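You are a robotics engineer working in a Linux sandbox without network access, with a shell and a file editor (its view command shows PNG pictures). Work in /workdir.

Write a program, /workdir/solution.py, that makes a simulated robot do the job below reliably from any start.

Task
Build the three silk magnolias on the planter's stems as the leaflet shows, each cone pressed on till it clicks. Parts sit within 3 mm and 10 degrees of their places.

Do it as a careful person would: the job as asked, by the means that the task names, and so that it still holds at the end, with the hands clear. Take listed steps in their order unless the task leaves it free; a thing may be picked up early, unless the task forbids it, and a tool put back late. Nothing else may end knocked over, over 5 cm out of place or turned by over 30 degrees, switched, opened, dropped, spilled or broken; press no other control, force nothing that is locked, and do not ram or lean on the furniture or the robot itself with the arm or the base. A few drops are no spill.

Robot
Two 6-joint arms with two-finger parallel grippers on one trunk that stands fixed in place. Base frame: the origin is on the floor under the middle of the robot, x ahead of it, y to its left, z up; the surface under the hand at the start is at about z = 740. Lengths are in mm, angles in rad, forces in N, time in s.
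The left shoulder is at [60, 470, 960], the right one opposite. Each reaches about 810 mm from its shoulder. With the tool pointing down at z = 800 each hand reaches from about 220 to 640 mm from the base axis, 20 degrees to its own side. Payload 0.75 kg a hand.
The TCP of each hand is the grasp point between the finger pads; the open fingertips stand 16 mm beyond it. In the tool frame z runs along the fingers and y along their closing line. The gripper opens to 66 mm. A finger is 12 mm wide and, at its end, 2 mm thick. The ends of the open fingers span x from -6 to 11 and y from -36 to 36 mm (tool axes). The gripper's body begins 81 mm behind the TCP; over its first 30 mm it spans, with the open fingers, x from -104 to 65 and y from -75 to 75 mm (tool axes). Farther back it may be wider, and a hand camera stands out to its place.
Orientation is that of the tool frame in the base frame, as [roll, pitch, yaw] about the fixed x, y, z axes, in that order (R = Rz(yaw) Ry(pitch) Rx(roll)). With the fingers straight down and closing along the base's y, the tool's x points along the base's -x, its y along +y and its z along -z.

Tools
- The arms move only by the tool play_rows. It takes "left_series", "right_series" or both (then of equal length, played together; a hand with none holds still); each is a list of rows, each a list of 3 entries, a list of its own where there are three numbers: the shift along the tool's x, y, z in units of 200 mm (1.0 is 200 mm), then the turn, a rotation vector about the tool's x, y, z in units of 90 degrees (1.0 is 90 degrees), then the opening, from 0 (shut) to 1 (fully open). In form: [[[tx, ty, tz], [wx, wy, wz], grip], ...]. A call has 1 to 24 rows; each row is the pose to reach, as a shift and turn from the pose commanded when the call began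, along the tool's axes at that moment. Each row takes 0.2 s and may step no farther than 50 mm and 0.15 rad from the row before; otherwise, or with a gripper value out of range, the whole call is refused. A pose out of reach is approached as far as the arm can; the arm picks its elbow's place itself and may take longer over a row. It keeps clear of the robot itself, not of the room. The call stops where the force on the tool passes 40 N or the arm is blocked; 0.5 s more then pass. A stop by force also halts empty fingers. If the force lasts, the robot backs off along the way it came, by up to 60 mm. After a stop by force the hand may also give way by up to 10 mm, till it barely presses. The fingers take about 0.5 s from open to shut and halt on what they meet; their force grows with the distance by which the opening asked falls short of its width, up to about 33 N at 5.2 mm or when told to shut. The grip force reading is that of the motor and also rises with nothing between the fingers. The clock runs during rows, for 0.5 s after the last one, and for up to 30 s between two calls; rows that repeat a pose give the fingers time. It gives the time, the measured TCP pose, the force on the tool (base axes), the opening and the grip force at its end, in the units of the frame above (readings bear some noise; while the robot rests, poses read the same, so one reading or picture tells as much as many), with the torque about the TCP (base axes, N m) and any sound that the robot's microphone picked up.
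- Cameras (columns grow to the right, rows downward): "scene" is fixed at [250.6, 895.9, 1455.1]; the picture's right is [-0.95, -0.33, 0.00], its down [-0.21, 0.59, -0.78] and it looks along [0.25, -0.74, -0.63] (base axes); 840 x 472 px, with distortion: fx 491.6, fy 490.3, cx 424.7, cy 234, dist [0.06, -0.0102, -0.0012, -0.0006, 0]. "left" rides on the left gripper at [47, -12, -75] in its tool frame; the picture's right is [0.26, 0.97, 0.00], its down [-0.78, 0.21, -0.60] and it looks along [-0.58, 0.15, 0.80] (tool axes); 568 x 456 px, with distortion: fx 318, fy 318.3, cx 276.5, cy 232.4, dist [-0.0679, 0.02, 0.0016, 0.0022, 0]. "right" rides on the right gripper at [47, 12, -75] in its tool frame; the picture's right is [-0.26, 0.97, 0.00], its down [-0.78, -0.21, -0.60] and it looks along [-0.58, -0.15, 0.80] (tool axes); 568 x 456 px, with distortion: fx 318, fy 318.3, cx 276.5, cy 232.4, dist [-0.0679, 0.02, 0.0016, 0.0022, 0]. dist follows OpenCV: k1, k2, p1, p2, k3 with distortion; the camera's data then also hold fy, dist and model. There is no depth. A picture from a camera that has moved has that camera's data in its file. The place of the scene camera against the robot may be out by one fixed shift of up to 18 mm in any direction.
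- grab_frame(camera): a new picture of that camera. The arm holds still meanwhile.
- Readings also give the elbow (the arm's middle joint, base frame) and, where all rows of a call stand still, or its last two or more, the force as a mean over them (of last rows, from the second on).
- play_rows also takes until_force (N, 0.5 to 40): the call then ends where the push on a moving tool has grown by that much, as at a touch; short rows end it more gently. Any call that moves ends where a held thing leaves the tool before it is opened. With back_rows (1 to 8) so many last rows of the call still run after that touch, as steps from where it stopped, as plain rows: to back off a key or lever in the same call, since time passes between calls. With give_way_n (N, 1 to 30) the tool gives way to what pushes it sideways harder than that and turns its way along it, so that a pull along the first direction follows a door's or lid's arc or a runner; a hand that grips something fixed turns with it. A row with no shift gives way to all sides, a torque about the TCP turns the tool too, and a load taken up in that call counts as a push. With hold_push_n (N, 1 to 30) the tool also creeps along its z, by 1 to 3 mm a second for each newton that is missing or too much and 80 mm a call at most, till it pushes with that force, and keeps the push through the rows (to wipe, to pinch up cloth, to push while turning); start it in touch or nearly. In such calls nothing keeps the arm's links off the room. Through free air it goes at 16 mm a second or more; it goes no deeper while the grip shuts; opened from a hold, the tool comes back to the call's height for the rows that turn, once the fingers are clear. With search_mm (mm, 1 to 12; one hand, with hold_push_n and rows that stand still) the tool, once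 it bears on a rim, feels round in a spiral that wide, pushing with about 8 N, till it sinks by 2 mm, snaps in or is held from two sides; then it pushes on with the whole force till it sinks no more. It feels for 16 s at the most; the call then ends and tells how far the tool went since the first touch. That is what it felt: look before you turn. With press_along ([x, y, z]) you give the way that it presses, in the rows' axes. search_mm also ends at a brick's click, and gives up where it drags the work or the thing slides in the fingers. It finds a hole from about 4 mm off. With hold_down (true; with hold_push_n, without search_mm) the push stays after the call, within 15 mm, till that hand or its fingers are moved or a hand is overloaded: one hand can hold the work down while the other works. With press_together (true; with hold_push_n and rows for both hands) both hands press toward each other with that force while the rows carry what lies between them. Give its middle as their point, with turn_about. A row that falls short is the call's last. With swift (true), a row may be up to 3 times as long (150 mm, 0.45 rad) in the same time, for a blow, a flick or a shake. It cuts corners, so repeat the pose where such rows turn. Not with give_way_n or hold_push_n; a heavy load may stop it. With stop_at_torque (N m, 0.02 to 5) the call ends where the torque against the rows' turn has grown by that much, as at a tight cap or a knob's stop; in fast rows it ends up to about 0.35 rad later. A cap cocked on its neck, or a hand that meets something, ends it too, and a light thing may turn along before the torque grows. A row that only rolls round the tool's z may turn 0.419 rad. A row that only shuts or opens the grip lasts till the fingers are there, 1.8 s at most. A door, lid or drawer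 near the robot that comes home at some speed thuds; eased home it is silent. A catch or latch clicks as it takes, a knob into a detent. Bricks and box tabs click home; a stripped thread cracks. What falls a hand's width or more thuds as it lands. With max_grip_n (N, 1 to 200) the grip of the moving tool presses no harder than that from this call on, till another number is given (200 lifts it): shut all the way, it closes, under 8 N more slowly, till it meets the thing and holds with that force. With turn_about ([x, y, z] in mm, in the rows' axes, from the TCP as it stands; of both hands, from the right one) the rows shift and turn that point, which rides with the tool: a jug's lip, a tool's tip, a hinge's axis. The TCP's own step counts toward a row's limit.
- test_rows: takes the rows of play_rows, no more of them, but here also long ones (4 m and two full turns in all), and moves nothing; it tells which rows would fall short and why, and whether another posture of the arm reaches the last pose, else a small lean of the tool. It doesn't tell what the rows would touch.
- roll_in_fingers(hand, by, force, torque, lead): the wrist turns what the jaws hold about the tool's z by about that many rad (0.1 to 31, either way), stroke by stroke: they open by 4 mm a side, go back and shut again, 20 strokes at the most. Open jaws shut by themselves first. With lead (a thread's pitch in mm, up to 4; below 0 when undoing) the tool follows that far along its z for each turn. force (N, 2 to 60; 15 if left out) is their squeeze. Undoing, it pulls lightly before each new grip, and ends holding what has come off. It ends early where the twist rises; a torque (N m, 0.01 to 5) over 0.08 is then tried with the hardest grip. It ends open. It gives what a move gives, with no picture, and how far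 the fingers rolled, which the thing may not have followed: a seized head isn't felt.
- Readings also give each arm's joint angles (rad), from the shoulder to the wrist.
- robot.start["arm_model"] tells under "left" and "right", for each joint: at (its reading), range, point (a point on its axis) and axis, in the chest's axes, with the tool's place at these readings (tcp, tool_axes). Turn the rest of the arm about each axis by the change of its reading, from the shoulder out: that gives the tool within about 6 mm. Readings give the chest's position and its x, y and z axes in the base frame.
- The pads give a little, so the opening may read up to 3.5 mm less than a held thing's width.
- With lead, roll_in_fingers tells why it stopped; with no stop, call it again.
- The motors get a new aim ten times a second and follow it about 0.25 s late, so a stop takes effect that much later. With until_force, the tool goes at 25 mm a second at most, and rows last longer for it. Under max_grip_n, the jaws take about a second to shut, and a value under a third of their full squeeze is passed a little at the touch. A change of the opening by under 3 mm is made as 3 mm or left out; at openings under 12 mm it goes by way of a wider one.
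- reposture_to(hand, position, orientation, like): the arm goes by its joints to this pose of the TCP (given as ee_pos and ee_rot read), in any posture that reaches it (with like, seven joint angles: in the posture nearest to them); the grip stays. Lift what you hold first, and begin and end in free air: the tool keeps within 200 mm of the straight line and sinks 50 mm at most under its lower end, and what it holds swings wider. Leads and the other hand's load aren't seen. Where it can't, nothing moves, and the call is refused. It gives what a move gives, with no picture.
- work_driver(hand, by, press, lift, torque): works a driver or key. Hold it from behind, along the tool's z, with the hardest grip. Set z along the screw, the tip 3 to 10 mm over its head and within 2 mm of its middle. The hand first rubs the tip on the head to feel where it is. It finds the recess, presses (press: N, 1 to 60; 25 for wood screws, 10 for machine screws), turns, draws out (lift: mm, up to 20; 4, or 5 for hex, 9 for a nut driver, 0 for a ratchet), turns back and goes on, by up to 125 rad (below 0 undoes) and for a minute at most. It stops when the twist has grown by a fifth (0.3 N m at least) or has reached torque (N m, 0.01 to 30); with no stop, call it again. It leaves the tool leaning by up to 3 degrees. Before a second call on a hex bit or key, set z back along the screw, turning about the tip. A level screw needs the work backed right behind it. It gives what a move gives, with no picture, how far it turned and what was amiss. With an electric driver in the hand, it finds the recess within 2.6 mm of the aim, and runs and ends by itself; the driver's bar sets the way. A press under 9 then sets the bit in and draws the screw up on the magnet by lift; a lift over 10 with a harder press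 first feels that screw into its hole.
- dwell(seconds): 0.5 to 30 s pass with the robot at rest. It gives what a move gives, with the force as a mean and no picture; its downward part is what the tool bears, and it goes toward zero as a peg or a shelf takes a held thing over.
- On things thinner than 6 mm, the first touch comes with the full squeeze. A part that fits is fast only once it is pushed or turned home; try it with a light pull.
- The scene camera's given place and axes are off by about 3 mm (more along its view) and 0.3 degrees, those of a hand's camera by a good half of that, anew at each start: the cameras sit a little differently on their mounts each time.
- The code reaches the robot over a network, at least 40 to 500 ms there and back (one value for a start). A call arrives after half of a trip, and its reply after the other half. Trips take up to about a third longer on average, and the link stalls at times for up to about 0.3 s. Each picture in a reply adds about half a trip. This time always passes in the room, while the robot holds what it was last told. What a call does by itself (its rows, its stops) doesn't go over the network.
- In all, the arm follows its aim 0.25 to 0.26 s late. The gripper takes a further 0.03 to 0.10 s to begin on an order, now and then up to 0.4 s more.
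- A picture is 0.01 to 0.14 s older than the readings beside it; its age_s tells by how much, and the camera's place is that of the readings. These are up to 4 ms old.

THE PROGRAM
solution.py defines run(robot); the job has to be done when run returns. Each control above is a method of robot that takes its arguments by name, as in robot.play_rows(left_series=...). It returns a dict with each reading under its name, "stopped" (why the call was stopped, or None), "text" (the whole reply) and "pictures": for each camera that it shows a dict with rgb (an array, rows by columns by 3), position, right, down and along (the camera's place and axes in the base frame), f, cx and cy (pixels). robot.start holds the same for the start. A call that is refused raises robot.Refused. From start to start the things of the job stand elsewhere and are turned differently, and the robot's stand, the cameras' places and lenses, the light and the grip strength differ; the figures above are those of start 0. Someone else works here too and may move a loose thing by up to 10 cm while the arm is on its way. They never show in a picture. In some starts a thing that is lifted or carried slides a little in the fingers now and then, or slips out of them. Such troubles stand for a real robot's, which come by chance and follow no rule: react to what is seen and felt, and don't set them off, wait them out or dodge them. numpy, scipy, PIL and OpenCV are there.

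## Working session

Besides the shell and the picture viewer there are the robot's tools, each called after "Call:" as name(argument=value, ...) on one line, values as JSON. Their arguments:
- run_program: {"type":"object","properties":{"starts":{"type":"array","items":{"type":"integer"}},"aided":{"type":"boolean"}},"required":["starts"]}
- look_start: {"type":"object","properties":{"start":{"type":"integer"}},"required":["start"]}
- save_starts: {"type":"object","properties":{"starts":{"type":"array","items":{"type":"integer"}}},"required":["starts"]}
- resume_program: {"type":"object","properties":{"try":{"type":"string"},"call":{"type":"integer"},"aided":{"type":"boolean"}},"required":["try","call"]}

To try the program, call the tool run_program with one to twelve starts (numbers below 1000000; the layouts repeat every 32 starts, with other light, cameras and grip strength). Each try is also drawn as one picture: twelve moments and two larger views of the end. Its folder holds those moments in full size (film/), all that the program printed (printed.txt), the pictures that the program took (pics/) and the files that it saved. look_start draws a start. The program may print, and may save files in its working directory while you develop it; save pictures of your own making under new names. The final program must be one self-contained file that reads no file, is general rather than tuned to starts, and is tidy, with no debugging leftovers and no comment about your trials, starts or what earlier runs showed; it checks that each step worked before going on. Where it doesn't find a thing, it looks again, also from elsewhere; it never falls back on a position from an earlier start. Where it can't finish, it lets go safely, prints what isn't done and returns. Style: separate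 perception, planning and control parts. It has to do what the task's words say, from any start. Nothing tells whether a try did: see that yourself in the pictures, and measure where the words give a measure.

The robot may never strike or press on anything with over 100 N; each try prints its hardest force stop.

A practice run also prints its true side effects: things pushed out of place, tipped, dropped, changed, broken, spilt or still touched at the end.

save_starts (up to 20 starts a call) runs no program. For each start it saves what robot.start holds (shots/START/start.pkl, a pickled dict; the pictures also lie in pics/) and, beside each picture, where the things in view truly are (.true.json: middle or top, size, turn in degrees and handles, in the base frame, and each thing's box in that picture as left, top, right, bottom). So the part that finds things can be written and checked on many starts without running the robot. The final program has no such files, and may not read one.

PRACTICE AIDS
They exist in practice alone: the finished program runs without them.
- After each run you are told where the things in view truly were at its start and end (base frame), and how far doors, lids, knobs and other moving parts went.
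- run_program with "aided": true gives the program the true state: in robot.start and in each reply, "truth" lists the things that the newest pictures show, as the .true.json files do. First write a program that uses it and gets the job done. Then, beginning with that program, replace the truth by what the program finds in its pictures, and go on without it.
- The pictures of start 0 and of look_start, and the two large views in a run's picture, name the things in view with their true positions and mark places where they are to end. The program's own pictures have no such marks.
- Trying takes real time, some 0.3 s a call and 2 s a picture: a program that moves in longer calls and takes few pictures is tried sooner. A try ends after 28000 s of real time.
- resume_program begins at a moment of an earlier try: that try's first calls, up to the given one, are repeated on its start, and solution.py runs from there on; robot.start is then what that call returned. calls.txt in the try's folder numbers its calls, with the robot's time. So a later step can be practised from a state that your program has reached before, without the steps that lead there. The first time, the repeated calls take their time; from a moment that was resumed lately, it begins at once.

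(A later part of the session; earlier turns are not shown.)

```bash
cd /workdir && cat src/60_arm* src/62_hand*
```

```text
# =============================================================================
# Control: the arms
# =============================================================================

FULL_OPENING = 66.0


class Trouble(Exception):
    """A step did not go as planned; the caller may look again and retry."""


class Stopped(Trouble):
    """The robot ended a move early."""


class OutOfReach(Trouble):
    """A move was not begun, as the arm could not have made it."""


class JointLag:
    """Learns how far each soft joint trails its command: a sag under load plus friction."""

    SAG = np.array([0.0, -2.9, -3.0, -3.0, -3.0, 0.0]) * 1e-3       # rad per N m
    FRICTION = np.array([2.2, 6.5, 5.5, 3.2, 5.0, 3.0]) * 1e-3      # rad, without load
    FRICTION_GROWTH = np.array([0.0, 0.16, 0.22, 0.0, 0.0, 0.0])    # per N m

    def __init__(self):
        prior = np.array([1 / 1.0e-3, 1 / 2.5e-3]) ** 2
        self.normal = np.tile(np.diag(prior), (6, 1, 1))
        self.moment = prior * np.stack([self.SAG, self.FRICTION], -1)

    def _terms(self, load, direction):
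        return np.stack([load, direction * (1 + self.FRICTION_GROWTH * abs(load))], -1)

    def predict(self, load, direction):
        factors = np.linalg.solve(self.normal, self.moment[..., None])[..., 0]
        return (self._terms(load, direction) * factors).sum(-1)

    def learn(self, load, direction, lag, moved):
        terms = self._terms(load, direction)
        miss = lag - self.predict(load, direction)
        weight = moved / (2e-3 ** 2 + miss ** 2)
        self.normal += weight[:, None, None] * terms[:, :, None] * terms[:, None, :]
        self.moment += (weight * lag)[:, None] * terms


class Arm:
    """One arm, driven in true joint angles: readings plus the calibrated offsets."""

    COMPLIANCE = np.array([4.0, 2.9, 3.0, 10.0, 10.0, 10.0]) * 1e-6     # rad per N mm
    HEAVY = np.array([0, 1, 1, 0, 0, 0])    # the joints that bear the arm's weight

    def __init__(self, robot, side):
        self.robot, self.side = robot, side
        self.mount = Mount(side, robot.start)
        self.nominal = self.mount.nominal
        self.lag = JointLag()
        self.direction = np.ones(6)     # in which each joint moved last
        self.force = np.zeros(3)        # that the hand is told to exert
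        self.opening = FULL_OPENING
        self.heard = []
        self._read(robot.start)
        self.command = self.reading.copy()
        self.anchored = False           # whether the command that the robot holds is known exactly

    @property
    def q(self):
        return self.reading + self.mount.offsets

    @property
    def pose(self):
        return self.mount.chain.forward(self.q)

    def _read(self, reply):
        self.reply = reply
        self.reading = self.nominal.inverse(*read_pose(reply, self.side))
        self.width = reply[self.side + "_grip_width"]
        if reply.get("heard"):
            self.heard.append(reply["heard"])

    def _call(self, name, **arguments):
        try:
            self._read(getattr(self.robot, name)(**arguments))
        except self.robot.Refused as refusal:
            raise Trouble(f"the {self.side} arm refused a move: {refusal}") from None

    def anchor(self):
        """Sets the commanded pose outright, a little above where the hand is."""
        command = np.clip(self.reading - [0, 0.03, 0, 0, 0, 0], STOP_LOW + 0.02, STOP_HIGH - 0.02)
        position, axes = self.nominal.forward(command)
        self._call("reposture_to", hand=self.side, position=position.tolist(),
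                   orientation=Rotation.from_matrix(axes).as_euler("xyz").tolist(),
                   like=np.insert(command, 2, 0.0).tolist())
        self.command, self.force, self.anchored = command, np.zeros(3), True

    def play(self, commands, opening=None, swift=False):
        """Sends joint commands as rows of tool poses."""
        self.opening = self.opening if opening is None else opening
        commands = self._subdivide(np.clip(commands, STOP_LOW, STOP_HIGH), 3 if swift else 1)
        for first in range(0, len(commands), 24):
            batch = commands[first:first + 24]
            origin, frame = self.nominal.forward(self.command)
            positions, axes = self.nominal.forward(batch)
            shifts, turns = (positions - origin) @ frame / 200, log_rot(frame.T @ axes) / (np.pi / 2)
            rows = [[*pair, self.opening / FULL_OPENING] for pair in zip(shifts.tolist(), turns.tolist())]
            self._call("play_rows", swift=swift, **{self.side + "_series": rows})
            self.command = batch[-1]
            stopped = self.reply["stopped"]
            if stopped or "out of reach" in self.reply["text"]:
                self.command = self.reading + (0.0 if stopped else self._lead(self.q))
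                self.force, self.anchored = np.zeros(3), False
                raise Stopped(f"the {self.side} arm was stopped: {stopped or 'out of reach'}")

    def _span(self, a, b, count=8):
        """The tool's greatest shift and turn in one of `count` equal steps between two postures."""
        positions, axes = self.nominal.forward(np.linspace(a, b, count + 1))
        return (np.linalg.norm(np.diff(positions, axis=0), axis=1).max(),
                np.linalg.norm(log_rot(np.swapaxes(axes[:-1], 1, 2) @ axes[1:]), axis=1).max())

    def _subdivide(self, commands, stretch):
        out = [self.command]
        for command in commands:
            count = 1
            while (np.divide(self._span(out[-1], command, count), stretch) > (49, 0.147)).any():
                count += 1
            out.extend(np.linspace(out[-1], command, count + 1)[1:])
        return np.array(out[1:])

    def _preload(self, q):
        """How far the commands lead the joints for the hand to exert its force."""
        position, axes = self.mount.chain.forward(q)
        return self.COMPLIANCE * (self.force @ self.mount.chain.jacobian(q, position + axes @ PAD))

    def _lead(self, q):
        """How far the commands must lead the joints for them to get to q, the way they are going."""
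        return self.lag.predict(self.nominal.gravity_load(q), self.direction)

    def follow(self, path, opening=None, swift=False, insist=False):
        """Moves through true joint postures, one a row, leading each joint by its lag.

        Joints that need not move keep their command, so that their friction holds them.
        To `insist` is to go on from the last command where the heavy joints have fallen short of it."""
        began = turning_point = self.q
        command, commands, was_going = self.command - self._preload(began), [], self.direction
        shortfall = np.maximum(was_going * (command - self.reading - self._lead(began)), 0) * insist * self.HEAVY
        for q in path:
            moving = abs(q - turning_point) > 5e-4
            self.direction = np.where(moving, np.sign(q - turning_point), self.direction)
            turning_point = np.where(moving, q, turning_point)
            lead = self._lead(q) + shortfall * was_going * (self.direction == was_going)
            command = np.where(moving, q - self.mount.offsets + lead, command)
            commands.append(command + self._preload(q))
        self.play(commands + commands[-1:], opening, swift)

    def learn_lag(self, began):
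        """Learns from a move through free air."""
        if self.anchored:
            self.lag.learn(self.nominal.gravity_load(self.q), self.direction, self.command - self.reading,
                           (self.q - began) * self.direction > 0.01)

    def push(self, force):
        """Has the hand exert this force (N) on what it holds, from now on."""
        before, self.force = self._preload(self.q), np.array(force, float)
        self.play([self.command + share * (self._preload(self.q) - before) for share in (0.5, 1.0, 1.0)])

    def grip(self, opening):
        self.play([self.command], opening)

    def look(self):
        picture = self.robot.grab_frame(camera=self.side)["pictures"][self.side]
        self.mount.compare(picture, *read_pose(self.reply, self.side))
        view = View(picture, self.mount, self.width)
        self.reading = view.reading
        return view

    def posture(self, position, axes):
        q = self.mount.chain.inverse(position, axes)
        if joint_margin(q) < -0.03:
            raise OutOfReach(f"a pose is out of the {self.side} arm's reach")
        return q

    def glide(self, postures, pace=1.0, opening=None):
        """Moves straight in joint space through the postures, easing in and out.

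        It goes slowly where the elbow is nearly stretched, as friction reads as a great force there."""
        path = [self.q]
        for goal in postures:
            start = path[-1]
            shares = np.linspace(0, 1, 41)
            stretched = np.clip(1.5 - (start + shares[1:, None] * (goal - start))[:, 2], 0, 1)
            rows = np.maximum(max(np.divide(self._span(start, goal), (55, 0.3))) * 8 * (1 + stretched),
                              abs(goal - start)[2] / 0.16 * (1 + 2 * stretched)) / pace / 40
            rows = np.r_[0, np.cumsum(rows + 1e-6)]
            count = int(np.ceil(rows[-1])) + 1
            even = np.linspace(0.4, rows[-1] - 0.4, count - 1) if rows[-1] > 1 else [rows[-1] / 2]
            path.extend(start + share * (goal - start) for share in np.interp([*even, rows[-1]], rows, shares))
        path.insert(-1, 0.2 * path[-2] + 0.8 * path[-1])
        self.follow(path[1:], opening, swift=True)
        self.learn_lag(path[0])

    def travel(self, room, goal, opening=None, load=None):
        """Goes to a posture by a route that is clear of everything."""
        if not self.anchored:
            self.anchor()
        route = find_route(self.mount.chain, room, self.q, goal, max(opening or 0, self.width), load)
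        if route is None:
            raise Trouble(f"there is no clear route for the {self.side} arm")
        self.glide(route, 1.0 if load is None else 0.75, opening)

    def slide(self, position, axes, step=12.0, opening=None, free=False, insist=False):
        """Moves the hand along a straight line; `free` tells that it touches nothing on the way."""
        began, (start, start_axes) = self.q, self.pose
        twist = log_rot(axes @ start_axes.T)
        count = int(max(np.linalg.norm(position - start), 100 * np.linalg.norm(twist)) / step) + 1
        shares = np.r_[np.arange(1, count) / count, 1 - 0.3 / count, 1.0][:, None]
        path = self.mount.chain.inverse(start + shares * (position - start), rot_vec(shares * twist) @ start_axes)
        if (joint_margin(path).min() < min(joint_margin(began), 0) - 0.08
                or abs(np.diff(path, axis=0, prepend=[began])).max() > 0.5):
            raise OutOfReach(f"a line is out of the {self.side} arm's reach")
        self.follow(path, opening, insist=insist)
        if free:
            self.learn_lag(began)

    def trim(self, point, target, across, height, tries):
        """Brings a point (in tool axes) onto a target by small steps.

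        The wrist joints do the level part, as they step finest; the shoulder sets the height."""
        def damped(slopes, miss):
            return np.linalg.solve(slopes.T @ slopes + 100 * np.eye(len(miss)), slopes.T @ miss)

        for _ in range(tries):
            position, axes = self.pose
            miss = target - position - axes @ point
            if np.linalg.norm(miss[:2]) < across and abs(miss[2]) < height:
                break
            slopes, step = self.mount.chain.jacobian(self.q, target - miss), np.zeros(6)
            step[3:5] = damped(slopes[:2, 3:5], miss[:2])
            if abs(miss[2] - slopes[2] @ step) > height:
                step[[1, 3, 4]] = damped(slopes[:, [1, 3, 4]], miss)
            self.follow([self.q + 0.9 * step], insist=True)

    def sink(self, depth, force=0.0):
        """Lowers the hand by the shoulder alone, which keeps it from straying sideways: by `depth`,
        and by as much more as makes it bear with `force` on whatever it meets there."""
        lever = -self.mount.chain.jacobian(self.q, self.pose[0])[2, 1]
        step = np.eye(6)[1] * (depth / lever + 1.3 * force * lever * self.COMPLIANCE[1])
        self.follow([self.q + share * step for share in (0.25, 0.5, 0.75, 1.0)], insist=True)


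# =============================================================================
# Control: what a hand does with the parts
# =============================================================================

class PinLost(Trouble):
    """A pin isn't where it was measured."""


class Hand:
    """The steps of the work, for one arm; each checks its outcome and raises Trouble if that is amiss."""

    PIN_GAP = 3.0                   # between a held part and the pin while they are lined up
    TURN_TOLERANCE = deg(4)
    PRESSES = range(8, 33, 4)       # N, on a cone

    def __init__(self, arm, scene):
        self.arm, self.scene = arm, scene
        self.move = self.hold = None
        self.clear_height = 0.0     # to which the tool must rise straight up before it goes elsewhere
        self.pin_errors = {}        # by stem: how far this arm has found the pin from where it was expected

    @property
    def held(self):
        return self.hold.part_at(*self.arm.pose)

    def tip(self, stem):
        return self.scene.planter.tip(stem) + self.pin_errors.get(stem, 0.0)

    def carry_out(self, move):
        self.move = move
        if move.stem is not None and move.part.kind is CONE:
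            self.sight_pin(move)
        self.take(move)
        if move.stem is None:
            self.lay(move.goal)
        elif move.part.kind is CONE:
            self.press_on(move.stem, move.goal)
        else:
            self.thread(move.stem, move.goal)

    # ---- moving about

    def approach(self, position, axes, narrowest):
        """Brings the empty hand to a pose, with the fingers as wide open as there is room for."""
        goal, room = self.arm.posture(position, axes), Room(self.scene)
        roomy = [width for width in (50.0, 38.0) if room.clearance(self.arm.mount.chain, goal[None], width)[0] > 4]
        self.arm.travel(room, goal, max([narrowest, *roomy]))

    def withdraw(self):
        """Lifts the hand straight out from among the things."""
        position, axes = self.arm.pose
        if position[2] < self.clear_height - 5:
            try:
                self.arm.slide(np.r_[position[:2], self.clear_height], axes)
            except OutOfReach:
                self.arm.sink(position[2] - self.clear_height)
        self.clear_height = 0.0

    def park(self):
        self.withdraw()
        goal = lookout(self.arm.side, *REST)
        if abs(self.arm.q - goal).max() > 0.15:
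            self.arm.travel(Room(self.scene), goal, FULL_OPENING)

    # ---- on the table

    def take(self, move):
        arm, part = self.arm, move.part
        opening = opening_for(part.kind)
        position, axes = grasp_pose(part, move.azimuth, move.tilt)
        self.approach(position + UP * HOVER, axes, opening)
        self.confirm(part)
        position, axes = grasp_pose(part, move.azimuth, move.tilt)
        self.clear_height = position[2] + HOVER
        arm.slide(position + UP * 14, axes, opening=opening, free=True)
        arm.slide(position, axes, step=5)
        arm.trim(PAD, position + axes @ PAD, 1.2, 1.2, 3)
        arm.grip(0.0)
        if not self.grips(part.kind):
            arm.grip(opening)
            raise Trouble(f"the fingers missed the {part}")
        self.scene.loose.remove(part)
        self.hold = Hold.of(part, *arm.pose).centred()
        self.withdraw()
        self.inspect()

    def confirm(self, part):
        """Measures a part afresh from just over it."""
        view, known = self.arm.look(), len(self.scene.loose)
        found = refind(view, part)
        if found is None:
            self.scene.forget(part)
            raise Trouble(f"the {part} isn't where it was")
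        shift, twist = found.middle - part.middle, wrap(found.yaw - part.yaw)
        part.origin, part.axes = found.origin, found.axes
        self.scene.forget_gone(view, but=part)
        if np.linalg.norm(shift) > 5 or abs(twist) > deg(15) or len(self.scene.loose) < known:
            self.move = None
            raise Trouble(f"the {part} or its neighbours lie otherwise than planned")

    def grips(self, kind):
        return kind.width - 4.5 < self.arm.width < kind.width + 2.5

    def inspect(self):
        """Measures how the part sits in the fingers; returns the picture."""
        part = self.hold.part
        if not self.grips(part.kind):
            raise Trouble(f"the {part} has slipped")
        view = self.arm.look()
        hold = fit_hold(view, self.hold)
        if hold is None:
            raise Trouble(f"the {part} doesn't sit well in the fingers")
        self.hold = hold
        if part.kind.lobes:
            twist, match = find_turn([view], hold.part_at(*view.hand))
            if match > 0.3:
                self.hold = replace(hold, axes=hold.axes @ rot_z(twist))
        return view

    def carry(self, origin, axes):
        """Brings the held part through the air to a pose."""
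        goal = self.arm.posture(*self.hold.hand_pose(origin, axes))
        self.arm.travel(Room(self.scene), goal, load=self.hold.balls())

    def lay(self, goal):
        arm, part = self.arm, self.hold.part
        self.carry(goal.origin + UP * HOVER, goal.axes)
        self.clear_height = arm.pose[0][2]
        arm.slide(*self.hold.hand_pose(goal.origin + UP * 10, goal.axes), free=True)
        self.lower(goal.origin, goal.axes)
        laid = Part.lying(part.kind, part.pink, self.held.middle, self.held.yaw)
        self.release()
        self.scene.loose.append(replace(laid, relays=part.relays + 1))
        self.withdraw()

    def lower(self, origin, axes):
        """Lowers the held part till it rests at its place; returns how far above that it stays."""
        for beyond in (1.0, 2.0, 2.0):
            self.arm.slide(*self.hold.hand_pose(origin - UP * beyond, axes), step=5, insist=True)
            if self.held.origin[2] < origin[2] + 1:
                break
        return self.held.origin[2] - origin[2]

    def release(self):
        kind, self.hold = self.hold.part.kind, None
        self.arm.grip(opening_for(kind))

    # ---- on the stems

    def sight_pin(self, move):
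        """Measures a pin with the empty hand, from where the cone will be held over it."""
        hold = Hold.of(move.part, *grasp_pose(move.part, move.azimuth, move.tilt))
        self.approach(*hold.hand_pose(self.tip(move.stem) + UP * PIN_HOVER, move.goal.axes), 38.0)
        tip = find_pin_over_stamens(self.arm.look(), self.tip(move.stem))
        if tip is None:
            raise PinLost("a pin doesn't show in its stamen ring")
        self.pin_errors[move.stem] = tip - self.scene.planter.tip(move.stem)

    def line_up(self, tip, axes):
        target = tip + UP * self.PIN_GAP
        position, tool = self.hold.hand_pose(target, axes)
        if np.linalg.norm(position - self.arm.pose[0]) > 3.5:
            self.arm.slide(position, tool, step=5)
        self.arm.trim(self.hold.origin, target, 0.8, 1.5, 5)

    def aim(self, stem, axes):
        """Lines the held part's hole up with the pin that shows through it."""
        for _ in range(3):
            self.line_up(self.tip(stem), axes)
            below = self.held.origin - UP * self.PIN_GAP
            seen = find_pin_through_hole(self.arm.look(), np.r_[below[:2], self.tip(stem)[2]])
            if seen is None:
                return False
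            self.pin_errors[stem] = seen - self.scene.planter.tip(stem)
            if np.linalg.norm((seen - self.held.origin)[:2]) < 0.9:
                break
        return True

    def enter(self, stem, axes):
        """Sets the held part's hole over the pin's tip, feeling round a little if it won't go on."""
        self.carry(self.tip(stem) + UP * PIN_HOVER, axes)
        self.clear_height = self.arm.pose[0][2]
        for offset in (*np.zeros((2, 3)), *circle(5) * 1.5):
            self.inspect()
            if self.hold.part.kind is not CONE and not self.aim(stem, axes) and not self.scene.planter.confirmed:
                raise PinLost("a pin doesn't show through the hole")
            self.line_up(self.tip(stem) + offset, axes)
            for depth, force in ((self.held.origin[2] - self.tip(stem)[2] + 1, 6.0), (0.0, 5.0)):
                self.arm.sink(depth, force)
                if self.held.origin[2] < self.tip(stem)[2] - 4.5:
                    return
            self.arm.slide(*self.hold.hand_pose(self.tip(stem) + UP * 7, axes), step=5)
        raise PinLost(f"the {self.hold.part} won't go onto the pin")

    def thread(self, stem, goal):
        self.enter(stem, goal.axes)
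        seat = np.r_[self.tip(stem)[:2], goal.origin[2]]
        if self.lower(seat, goal.axes) > 4.5:
            raise Trouble(f"the {goal} sticks on the pin")
        before, placed, hold = self.arm.look(), self.held, self.hold
        self.release()
        self.scene.planter.layers[stem] += 1
        self.scene.planter.confirmed = False
        if goal.kind.lobes:
            self.straighten(hold, before, seat, goal)
        self.withdraw()

    def straighten(self, hold, before, seat, goal):
        """Sees whether the leaves or petals spun as they were let go, and turns them back."""
        arm, period = self.arm, 2 * np.pi / goal.kind.lobes
        for _ in range(4):
            placed = hold.part_at(*before.hand)
            error = wrap(placed.yaw + find_release_turn(before, arm.look(), placed) - goal.yaw, period)
            if abs(error) < self.TURN_TOLERANCE:
                return
            position, axes = arm.pose
            hold = Hold.of(Part(goal.kind, goal.pink, seat, rot_z(goal.yaw + error)), position, axes)

            def swung(angle):
                return seat + rot_z(angle) @ (position - seat), rot_z(angle) @ axes

            def ease(start):
                q = np.array([arm.mount.chain.inverse(*swung(angle)) for angle in (start, start - error)])
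                gap = Room(self.scene, without_stem=self.move.stem).clearance(arm.mount.chain, q, arm.width)
                return min(joint_margin(q).min() / 0.02, gap.min()) - 5 * abs(start)

            start = max((0.0, error / 2, error), key=ease)
            if start:
                arm.slide(*swung(start), step=6)
            arm.grip(0.0)
            hold = Hold.of(Part(goal.kind, goal.pink, seat, rot_z(goal.yaw + error)), *arm.pose)
            self.hold = hold
            arm.slide(*hold.hand_pose(seat + UP * 3, goal.axes), step=4)
            self.lower(seat, goal.axes)
            before = arm.look()
            self.release()

    def press_on(self, stem, goal):
        """Sets the cone on the pin and presses ever harder till it clicks."""
        arm = self.arm
        self.enter(stem, goal.axes)
        arm.heard.clear()
        try:
            for force in self.PRESSES:
                arm.push(-UP * force)
                if "snap" in "".join(arm.heard) or np.linalg.norm(self.held.origin - goal.origin) > 7.5:
                    break
            arm.push(np.zeros(3))
        except Stopped:
            pass
        if "snap" not in "".join(arm.heard):
            raise Trouble("the cone didn't click")
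        self.scene.planter.layers[stem] += 1
        self.scene.planter.confirmed = False
        self.release()
        self.withdraw()

    # ---- the planter

    def shift(self, shift):
        """Takes most of the planter's weight by its middle pin, and slides it."""
        arm, planter = self.arm, self.scene.planter
        start = Shift.grip_point(planter)
        end = Shift.grip_point(Planter(shift.pose, planter.layers))
        axes = rot_z(shift.pose[2] - planter.pose[2]) @ shift.axes
        position = start - shift.axes @ PAD
        self.move = None
        self.approach(position + UP * Shift.HOVER, shift.axes, 20.0)
        self.clear_height = position[2] + Shift.HOVER
        arm.slide(position, shift.axes, step=6, opening=20.0)
        arm.trim(PAD, start, 1.0, 2.0, 3)
        arm.grip(0.0)
        try:
            if not 3 < arm.width < 8:
                raise PinLost("the fingers missed the middle pin")
            for force in (5.5, 11.0):
                arm.push(UP * force)
            arm.slide(end - axes @ PAD, axes, step=4)
            short = (end - arm.pose[0] - arm.pose[1] @ PAD) * [1, 1, 0]
            arm.slide(end + 1.5 * short / max(np.linalg.norm(short) / 12, 1) - axes @ PAD, axes, step=4)
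            position, axes = arm.pose
            arm.slide(np.r_[position[:2], (end - axes @ PAD)[2]], axes)
            for force in (5.5, 0.0):
                arm.push(UP * force)
        finally:
            arm.grip(20.0)
        planter.pose = np.r_[(arm.pose[0] + arm.pose[1] @ PAD)[:2], shift.pose[2]]
        self.withdraw()
```

```bash
cd /workdir && cat src/70_job* exp/rec.py plan_all.py off.py
```

```text
# =============================================================================
# Control: the job
# =============================================================================

class Job:
    MOST_TROUBLES = 25
    MOST_STEPS = 70
    MOST_SHIFTS = 4

    def __init__(self, robot):
        self.scene = Scene()
        self.arms = {side: Arm(robot, side) for side in SIDES}
        self.hands = {side: Hand(arm, self.scene) for side, arm in self.arms.items()}
        self.lookouts = None
        self.planter_in_doubt = False
        self.shifts = 0

    @property
    def chains(self):
        return {side: arm.mount.chain for side, arm in self.arms.items()}

    def use(self, side):
        """The hand that is to work; the other one is parked."""
        for other in SIDES:
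            if other != side:
                self.hands[other].park()
        return self.hands[side]

    # ---- looking

    def survey(self):
        """Looks over the table with each hand, calibrates the arms, and finds the planter and the parts."""
        views = {}
        for side, arm in self.arms.items():
            arm.anchor()
            arm.glide([lookout(side, *REST)], 1.5, FULL_OPENING)
        for side, arm in self.arms.items():
            views[side] = []
            for values in SURVEY:
                arm.glide([lookout(side, *values)], 1.2)
                views[side].append(arm.look())
            arm.glide([lookout(side, 400, 25, 1080, -120, -25), lookout(side, *REST)], 1.5)
            balance_colours(arm.mount, views[side])
        sightings = Sightings(views["left"] + views["right"])
        calibrate([arm.mount for arm in self.arms.values()], sightings)
        self.lookouts = Lookouts({side: views[side][0] for side in SIDES})
        self.scene.planter = find_planter(sightings.views)
        if self.scene.planter is None:
            raise Trouble("the planter is not to be seen")
        for view in sightings.views:
            self.scene.ground.add_view(view, self.scene.planter)
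        self.scene.note_parts(sightings.parts())
        self.seek_parts(sightings)

    def look_at(self, points, weights, eyes):
        """Takes the picture that shows most of the points, from none of the places in `eyes`."""
        side, posture, seen, eye = self.lookouts.best(self.scene, points, weights, eyes)
        eyes.append(eye)
        self.use(side).withdraw()
        self.arms[side].travel(Room(self.scene), posture, FULL_OPENING)
        view = self.arms[side].look()
        self.scene.ground.add_view(view, self.scene.planter)
        self.scene.forget_gone(view)
        return view, seen

    def seek_parts(self, sightings, pictures=10):
        """Looks where the table has been seen least, till no part is missing."""
        ground, eyes = self.scene.ground, []
        for _ in range(pictures):
            for place in sightings.unconfirmed(self.scene.loose):
                ground.doubt(place, 20, 40.0)
            if not self.scene.missing():
                return
            points, weights = ground.wanted_points()
            sightings.add(self.look_at(points, weights, eyes)[0])
            self.scene.note_parts(sightings.parts())

    def measure_planter(self):
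        """Measures the planter afresh, with all that lies round it."""
        scene, eyes, sightings = self.scene, [], Sightings()
        points = scene.planter.foot + level_grid((-180, -75), (181, 76), 30.0, Planter.SOIL[2]).reshape(-1, 3) @ scene.planter.axes.T
        weights = np.ones(len(points))
        for count in range(10):
            view, seen = self.look_at(points, weights, eyes)
            weights[seen] *= 0.5
            sightings.add(view)
            planter = find_planter(sightings.views, scene.planter) if count >= 3 else None
            if planter:
                scene.planter = replace(planter, confirmed=True)
                scene.note_parts(sightings.parts())
                for hand in self.hands.values():
                    hand.pin_errors.clear()
                self.planter_in_doubt = False
                return
        raise Trouble("the planter is not to be seen")

    # ---- working

    def work(self):
        troubles, known_missing = 0, self.scene.missing()
        for _ in range(self.MOST_STEPS):
            hand = None
            try:
                self.recover()
                if self.planter_in_doubt:
                    self.measure_planter()
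                if self.scene.missing() - known_missing:
                    self.seek_parts(Sightings())
                known_missing = self.scene.missing()
                step = Strategy(self.scene, self.chains).next_step(self.shifts < self.MOST_SHIFTS)
                if step is None:
                    return
                hand = self.use(step.side)
                if isinstance(step, Shift):
                    self.shifts += 1
                    self.planter_in_doubt = True
                    hand.shift(step)
                else:
                    hand.carry_out(step)
            except Trouble as trouble:
                print(trouble)
                troubles += 1
                self.planter_in_doubt |= isinstance(trouble, PinLost)
                if hand and hand.move:
                    hand.move.part.mishaps.append(hand.move)
                if troubles > self.MOST_TROUBLES:
                    return

    def recover(self):
        """Frees the hands after a step that went wrong: whatever they still hold is laid down."""
        for hand in self.hands.values():
            if hand.hold and hand.arm.width < hand.hold.part.kind.width - 6:
                self.scene.ground.doubt(hand.held.middle, 150, 10.0)
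                hand.release()
            hand.withdraw()
            if hand.hold:
                move = Planner(self.scene, self.chains).set_down(hand.move)
                if move is None:
                    raise Trouble(f"there is no place to lay the {hand.hold.part}")
                hand.lay(move.goal)

    def finish(self):
        """Lets go, takes the hands away and tells what is left undone."""
        for _ in range(3):
            try:
                self.recover()
                for hand in self.hands.values():
                    hand.park()
                break
            except Trouble as trouble:
                print(trouble)
        if self.scene.planter is None:
            print("Not done: none of the flowers is built.")
            return
        for stem in STEMS:
            wanted = self.scene.planter.wanted(stem)
            if wanted:
                print(f"Not done: stem {stem + 2} still lacks:", ", ".join(map(str, wanted)))


def run(robot):
    job = Job(robot)
    try:
        job.survey()
        job.work()
    except Trouble as trouble:
        print(trouble)
    job.finish()
import pickle as _pickle, traceback as _tb
np.set_printoptions(precision=2,suppress=True,linewidth=200)
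class Rec:
    """dev only: logs every call"""
    def __init__(s,robot): s._r=robot; s.start=robot.start; s.Refused=robot.Refused; s.log=[('start',{},s.strip(robot.start))]; s.truth=None
    def strip(s,d): return {**d,'pictures':{c:{k:v for k,v in p.items() if k!='rgb'} for c,p in d.get('pictures',{}).items()}}
    def __getattr__(s,name):
        f=getattr(s._r,name)
        def g(**k):
            try: d=f(**k)
            except s.Refused as e: s.log.append((name,k,{'refused':str(e)})); raise
            s.log.append((name,k,s.strip(d)))
            if name=='grab_frame': s.truth=d.get('truth')
            else: s.t=d.get('t')
            if d.get('stopped') or d.get('heard'): note('EVENT',d.get('stopped'),d.get('heard'))
            return d
        return g
    def dump(s): _pickle.dump(s.log,open('log.pkl','wb'))
_R=None; _J=None; _S={}
def note(*a): open('notes.txt','a').write('%d %.0f '%(len(_R.log)-1,getattr(_R,'t',0) or 0)+' '.join(map(str,a))+'\n')
def _wrap(owner,name,after=None,before=None):
    g=globals(); f=g[name] if owner is None else getattr(owner,name)
    def w(*a,**k):
        if before: before(*a,**k)
        r=f(*a,**k)
        if after: after(r,*a,**k)
        return r
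    g.__setitem__(name,w) if owner is None else setattr(owner,name,w)
def _near(p):
    T=[t for t in (_R.truth or []) if p.kind.name in t['name']]
    if not T: return ''
    t=min(T,key=lambda t:np.linalg.norm(t['centre']-p.middle))
    return 'TRUE d%s yaw%.0f tilt%s'%(np.round(t['centre']-p.middle),np.degrees(wrap(deg(t['yaw'])-p.yaw,2*np.pi/(p.kind.lobes or 1))),t['tilt'])
def _state():
    _S[len(_R.log)-1]=dict(errors={s:a.mount.errors.copy() for s,a in _J.arms.items()},planter=(_J.scene.planter.pose.copy(),dict(_J.scene.planter.layers)),loose=[(p.kind.name,p.pink,p.origin,p.axes) for p in _J.scene.loose],wood=np.packbits(_J.scene.ground.wood),known=np.packbits(_J.scene.ground.known))
_H={}
def _fh(r,v,h):
    _H[len(_R.log)-1]=(h.part.kind.name,h.part.pink,h.origin,h.axes)
    note('  hold',None if r is None else (np.round(r.origin+r.axes[:,2]*r.part.kind.hub/2-h.origin-h.axes[:,2]*h.part.kind.hub/2,1),'%.1f'%np.degrees(log_rot(r.axes@h.axes.T)[1])),'w',_J.arms[v.mount.side].width,_near((r or h).part_at(*v.hand)))
_wrap(None,'fit_hold',_fh)
_wrap(None,'refind',lambda r,v,p:note('  refind',r and (np.round(r.middle-p.middle,1)[:2],'%.0f'%np.degrees(wrap(r.yaw-p.yaw))),_near(r or p)))
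_wrap(None,'find_pin_through_hole',lambda r,v,e:note('  pin',None if r is None else np.round(r-e,1)[:2]))
_wrap(None,'find_pin_over_stamens',lambda r,v,e:note('  pinS',None if r is None else np.round(r-e,1)[:2]))
_wrap(None,'find_release_turn',lambda r,b,a,p:note('  turn %.0f'%np.degrees(r),'spin %.0f (%.2f)'%(np.degrees(find_spin(b,a,p)[0]),find_spin(b,a,p)[1]),'colour %.0f (%.2f)'%(np.degrees(find_turn([a],p)[0]),find_turn([a],p)[1]),_near(p)))
_wrap(None,'calibrate',lambda r,*a:note('calibrated',len(r),np.percentile(r,[50,90])))
_wrap(None,'find_planter',lambda r,v,b=None:note('planter',len(v),r and r.pose,r and r.fit(v).found,r and '%.2f'%r.fit(v).share,[(t['centre'],t['yaw'],t['tilt']) for t in _R.truth or [] if t['name']=='stem planter']))
_wrap(Hand,'carry_out',None,lambda h,m:(_state(),note('MOVE',m.part,np.round(m.part.middle[:2]),m.side,np.degrees([m.azimuth,m.tilt]),'->',m.stem if m.stem is not None else np.round(m.goal.middle[:2]),'%.1f'%m.cost)))
_wrap(Hand,'shift',lambda r,h,s:note('  shifted',h.scene.planter.pose),lambda h,s:(_state(),note('SHIFT',s.side,h.scene.planter.pose,s.pose)))
_wrap(Hand,'lower',lambda r,h,o,a:note('  lower',np.round(h.held.origin-o,1)))
_wrap(Hand,'enter',lambda r,h,s,a:note('  entered',np.round(h.held.origin-h.tip(s),1),'pinerr',h.pin_errors.get(s)))
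_wrap(Arm,'sink',lambda r,a,d,f=0:f and note('  sink',np.round(_J.hands[a.side].held.origin-_J.hands[a.side].tip(_J.hands[a.side].move.stem),1),'elbow %.2f'%a.q[2]))
_wrap(Arm,'push',lambda r,a,f:note('  push',f[2],np.round(a.pose[0]+a.pose[1]@PAD,1),a.reply[a.side+'_wrist_force']))
_wrap(Job,'look_at',lambda r,j,*a:note('look',r[0].mount.side,np.round(r[0].camera.origin),'missing',[(k.name,p,n) for (k,p),n in j.scene.missing().items()]))
_print=print
def print(*a): note('PRINT',*a); _print(len(_R.log)-1,*a)
_wrap(Arm,'grip',lambda r,a,o:o==0 and note('  grip',a.width,np.round(a.pose[0]+a.pose[1]@PAD,1)))
def _job(r,j,robot):
    global _J; _J=j
_wrap(Job,'__init__',_job)
_run=run
def run(robot):
    global _R
    _R=Rec(robot)
    try: _run(_R); note('END')
    except Exception: note('CRASH',_tb.format_exc()); raise
    finally: _R.dump(); _pickle.dump((_S,_H),open('state.pkl','wb'))
exec(open('off.py').read())
SC=scenes()
def routeok(S,m):
    p=m.part; ch=CH[m.side]; pos,ax=grasp_pose(p,m.azimuth,m.tilt); h=Hold.of(p,pos,ax); a=ch.inverse(pos+HOVER*UP,ax)
    pos2,ax2=h.hand_pose(m.goal.origin,m.goal.axes); lift=HOVER if m.stem is None else S.planter.tip(m.stem)[2]-m.goal.origin[2]+PIN_HOVER
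    b=ch.inverse(pos2+lift*UP,ax2); assert joint_margin(b)>0
    return find_route(ch,Room(S,p),a,b,p.kind.width,h.balls()) is not None and find_route(ch,Room(S),lookout(m.side,*REST),a,30) is not None
for s in map(int,sys.argv[1:]):
    S=SC[s]; o=[]; t=time.time(); n=0
    for k in range(50):
        m=Strategy(S,CH).next_step(n<4)
        if m is None: break
        if isinstance(m,Shift):
            d=m.pose-S.planter.pose; o.append('SHIFT[%s %.0f,%.0f,%.0f]'%(m.side[0],d[0],d[1],np.degrees(d[2]))); S.planter.pose=m.pose; n+=1; continue
        tag=m.part.kind.name[0]+m.side[0].upper()+('' if routeok(S,m) else 'NOROUTE'); S.loose.remove(m.part)
        if m.stem is None: m.goal.relays=m.part.relays+1; S.loose.append(m.goal); tag+='>'
        else: S.planter.layers[m.stem]+=1; tag+='%.0f'%m.cost
        o.append(tag)
    print(s,'OK' if not S.loose else 'LEFT '+str([str(p) for p in S.loose]),len(o),' '.join(o),'%.0fs'%(time.time()-t),flush=True)
exec(open('dev.py').read())
import warnings; warnings.simplefilter('ignore')
KN={'leaf pair':LEAF,'wide petal ring':WIDE,'narrow petal ring':NARROW,'stamen ring':STAMEN,'flower cone':CONE}
CH={s:Chain(SHOULDER[s]) for s in SIDES}
def scenes():
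    SC=pickle.load(open('/workdir/scenes.pkl','rb')); K={k.name:k for k in LAYERS}; out=[]
    for S in SC:
        g=Ground(); g.wood,g.known=S.ground.wood,S.ground.known; g._derive()
        out.append(Scene(Planter(S.planter.pose),[Part(K[p.kind.name],p.pink,p.origin,p.axes) for p in S.loose],g))
    return out
```

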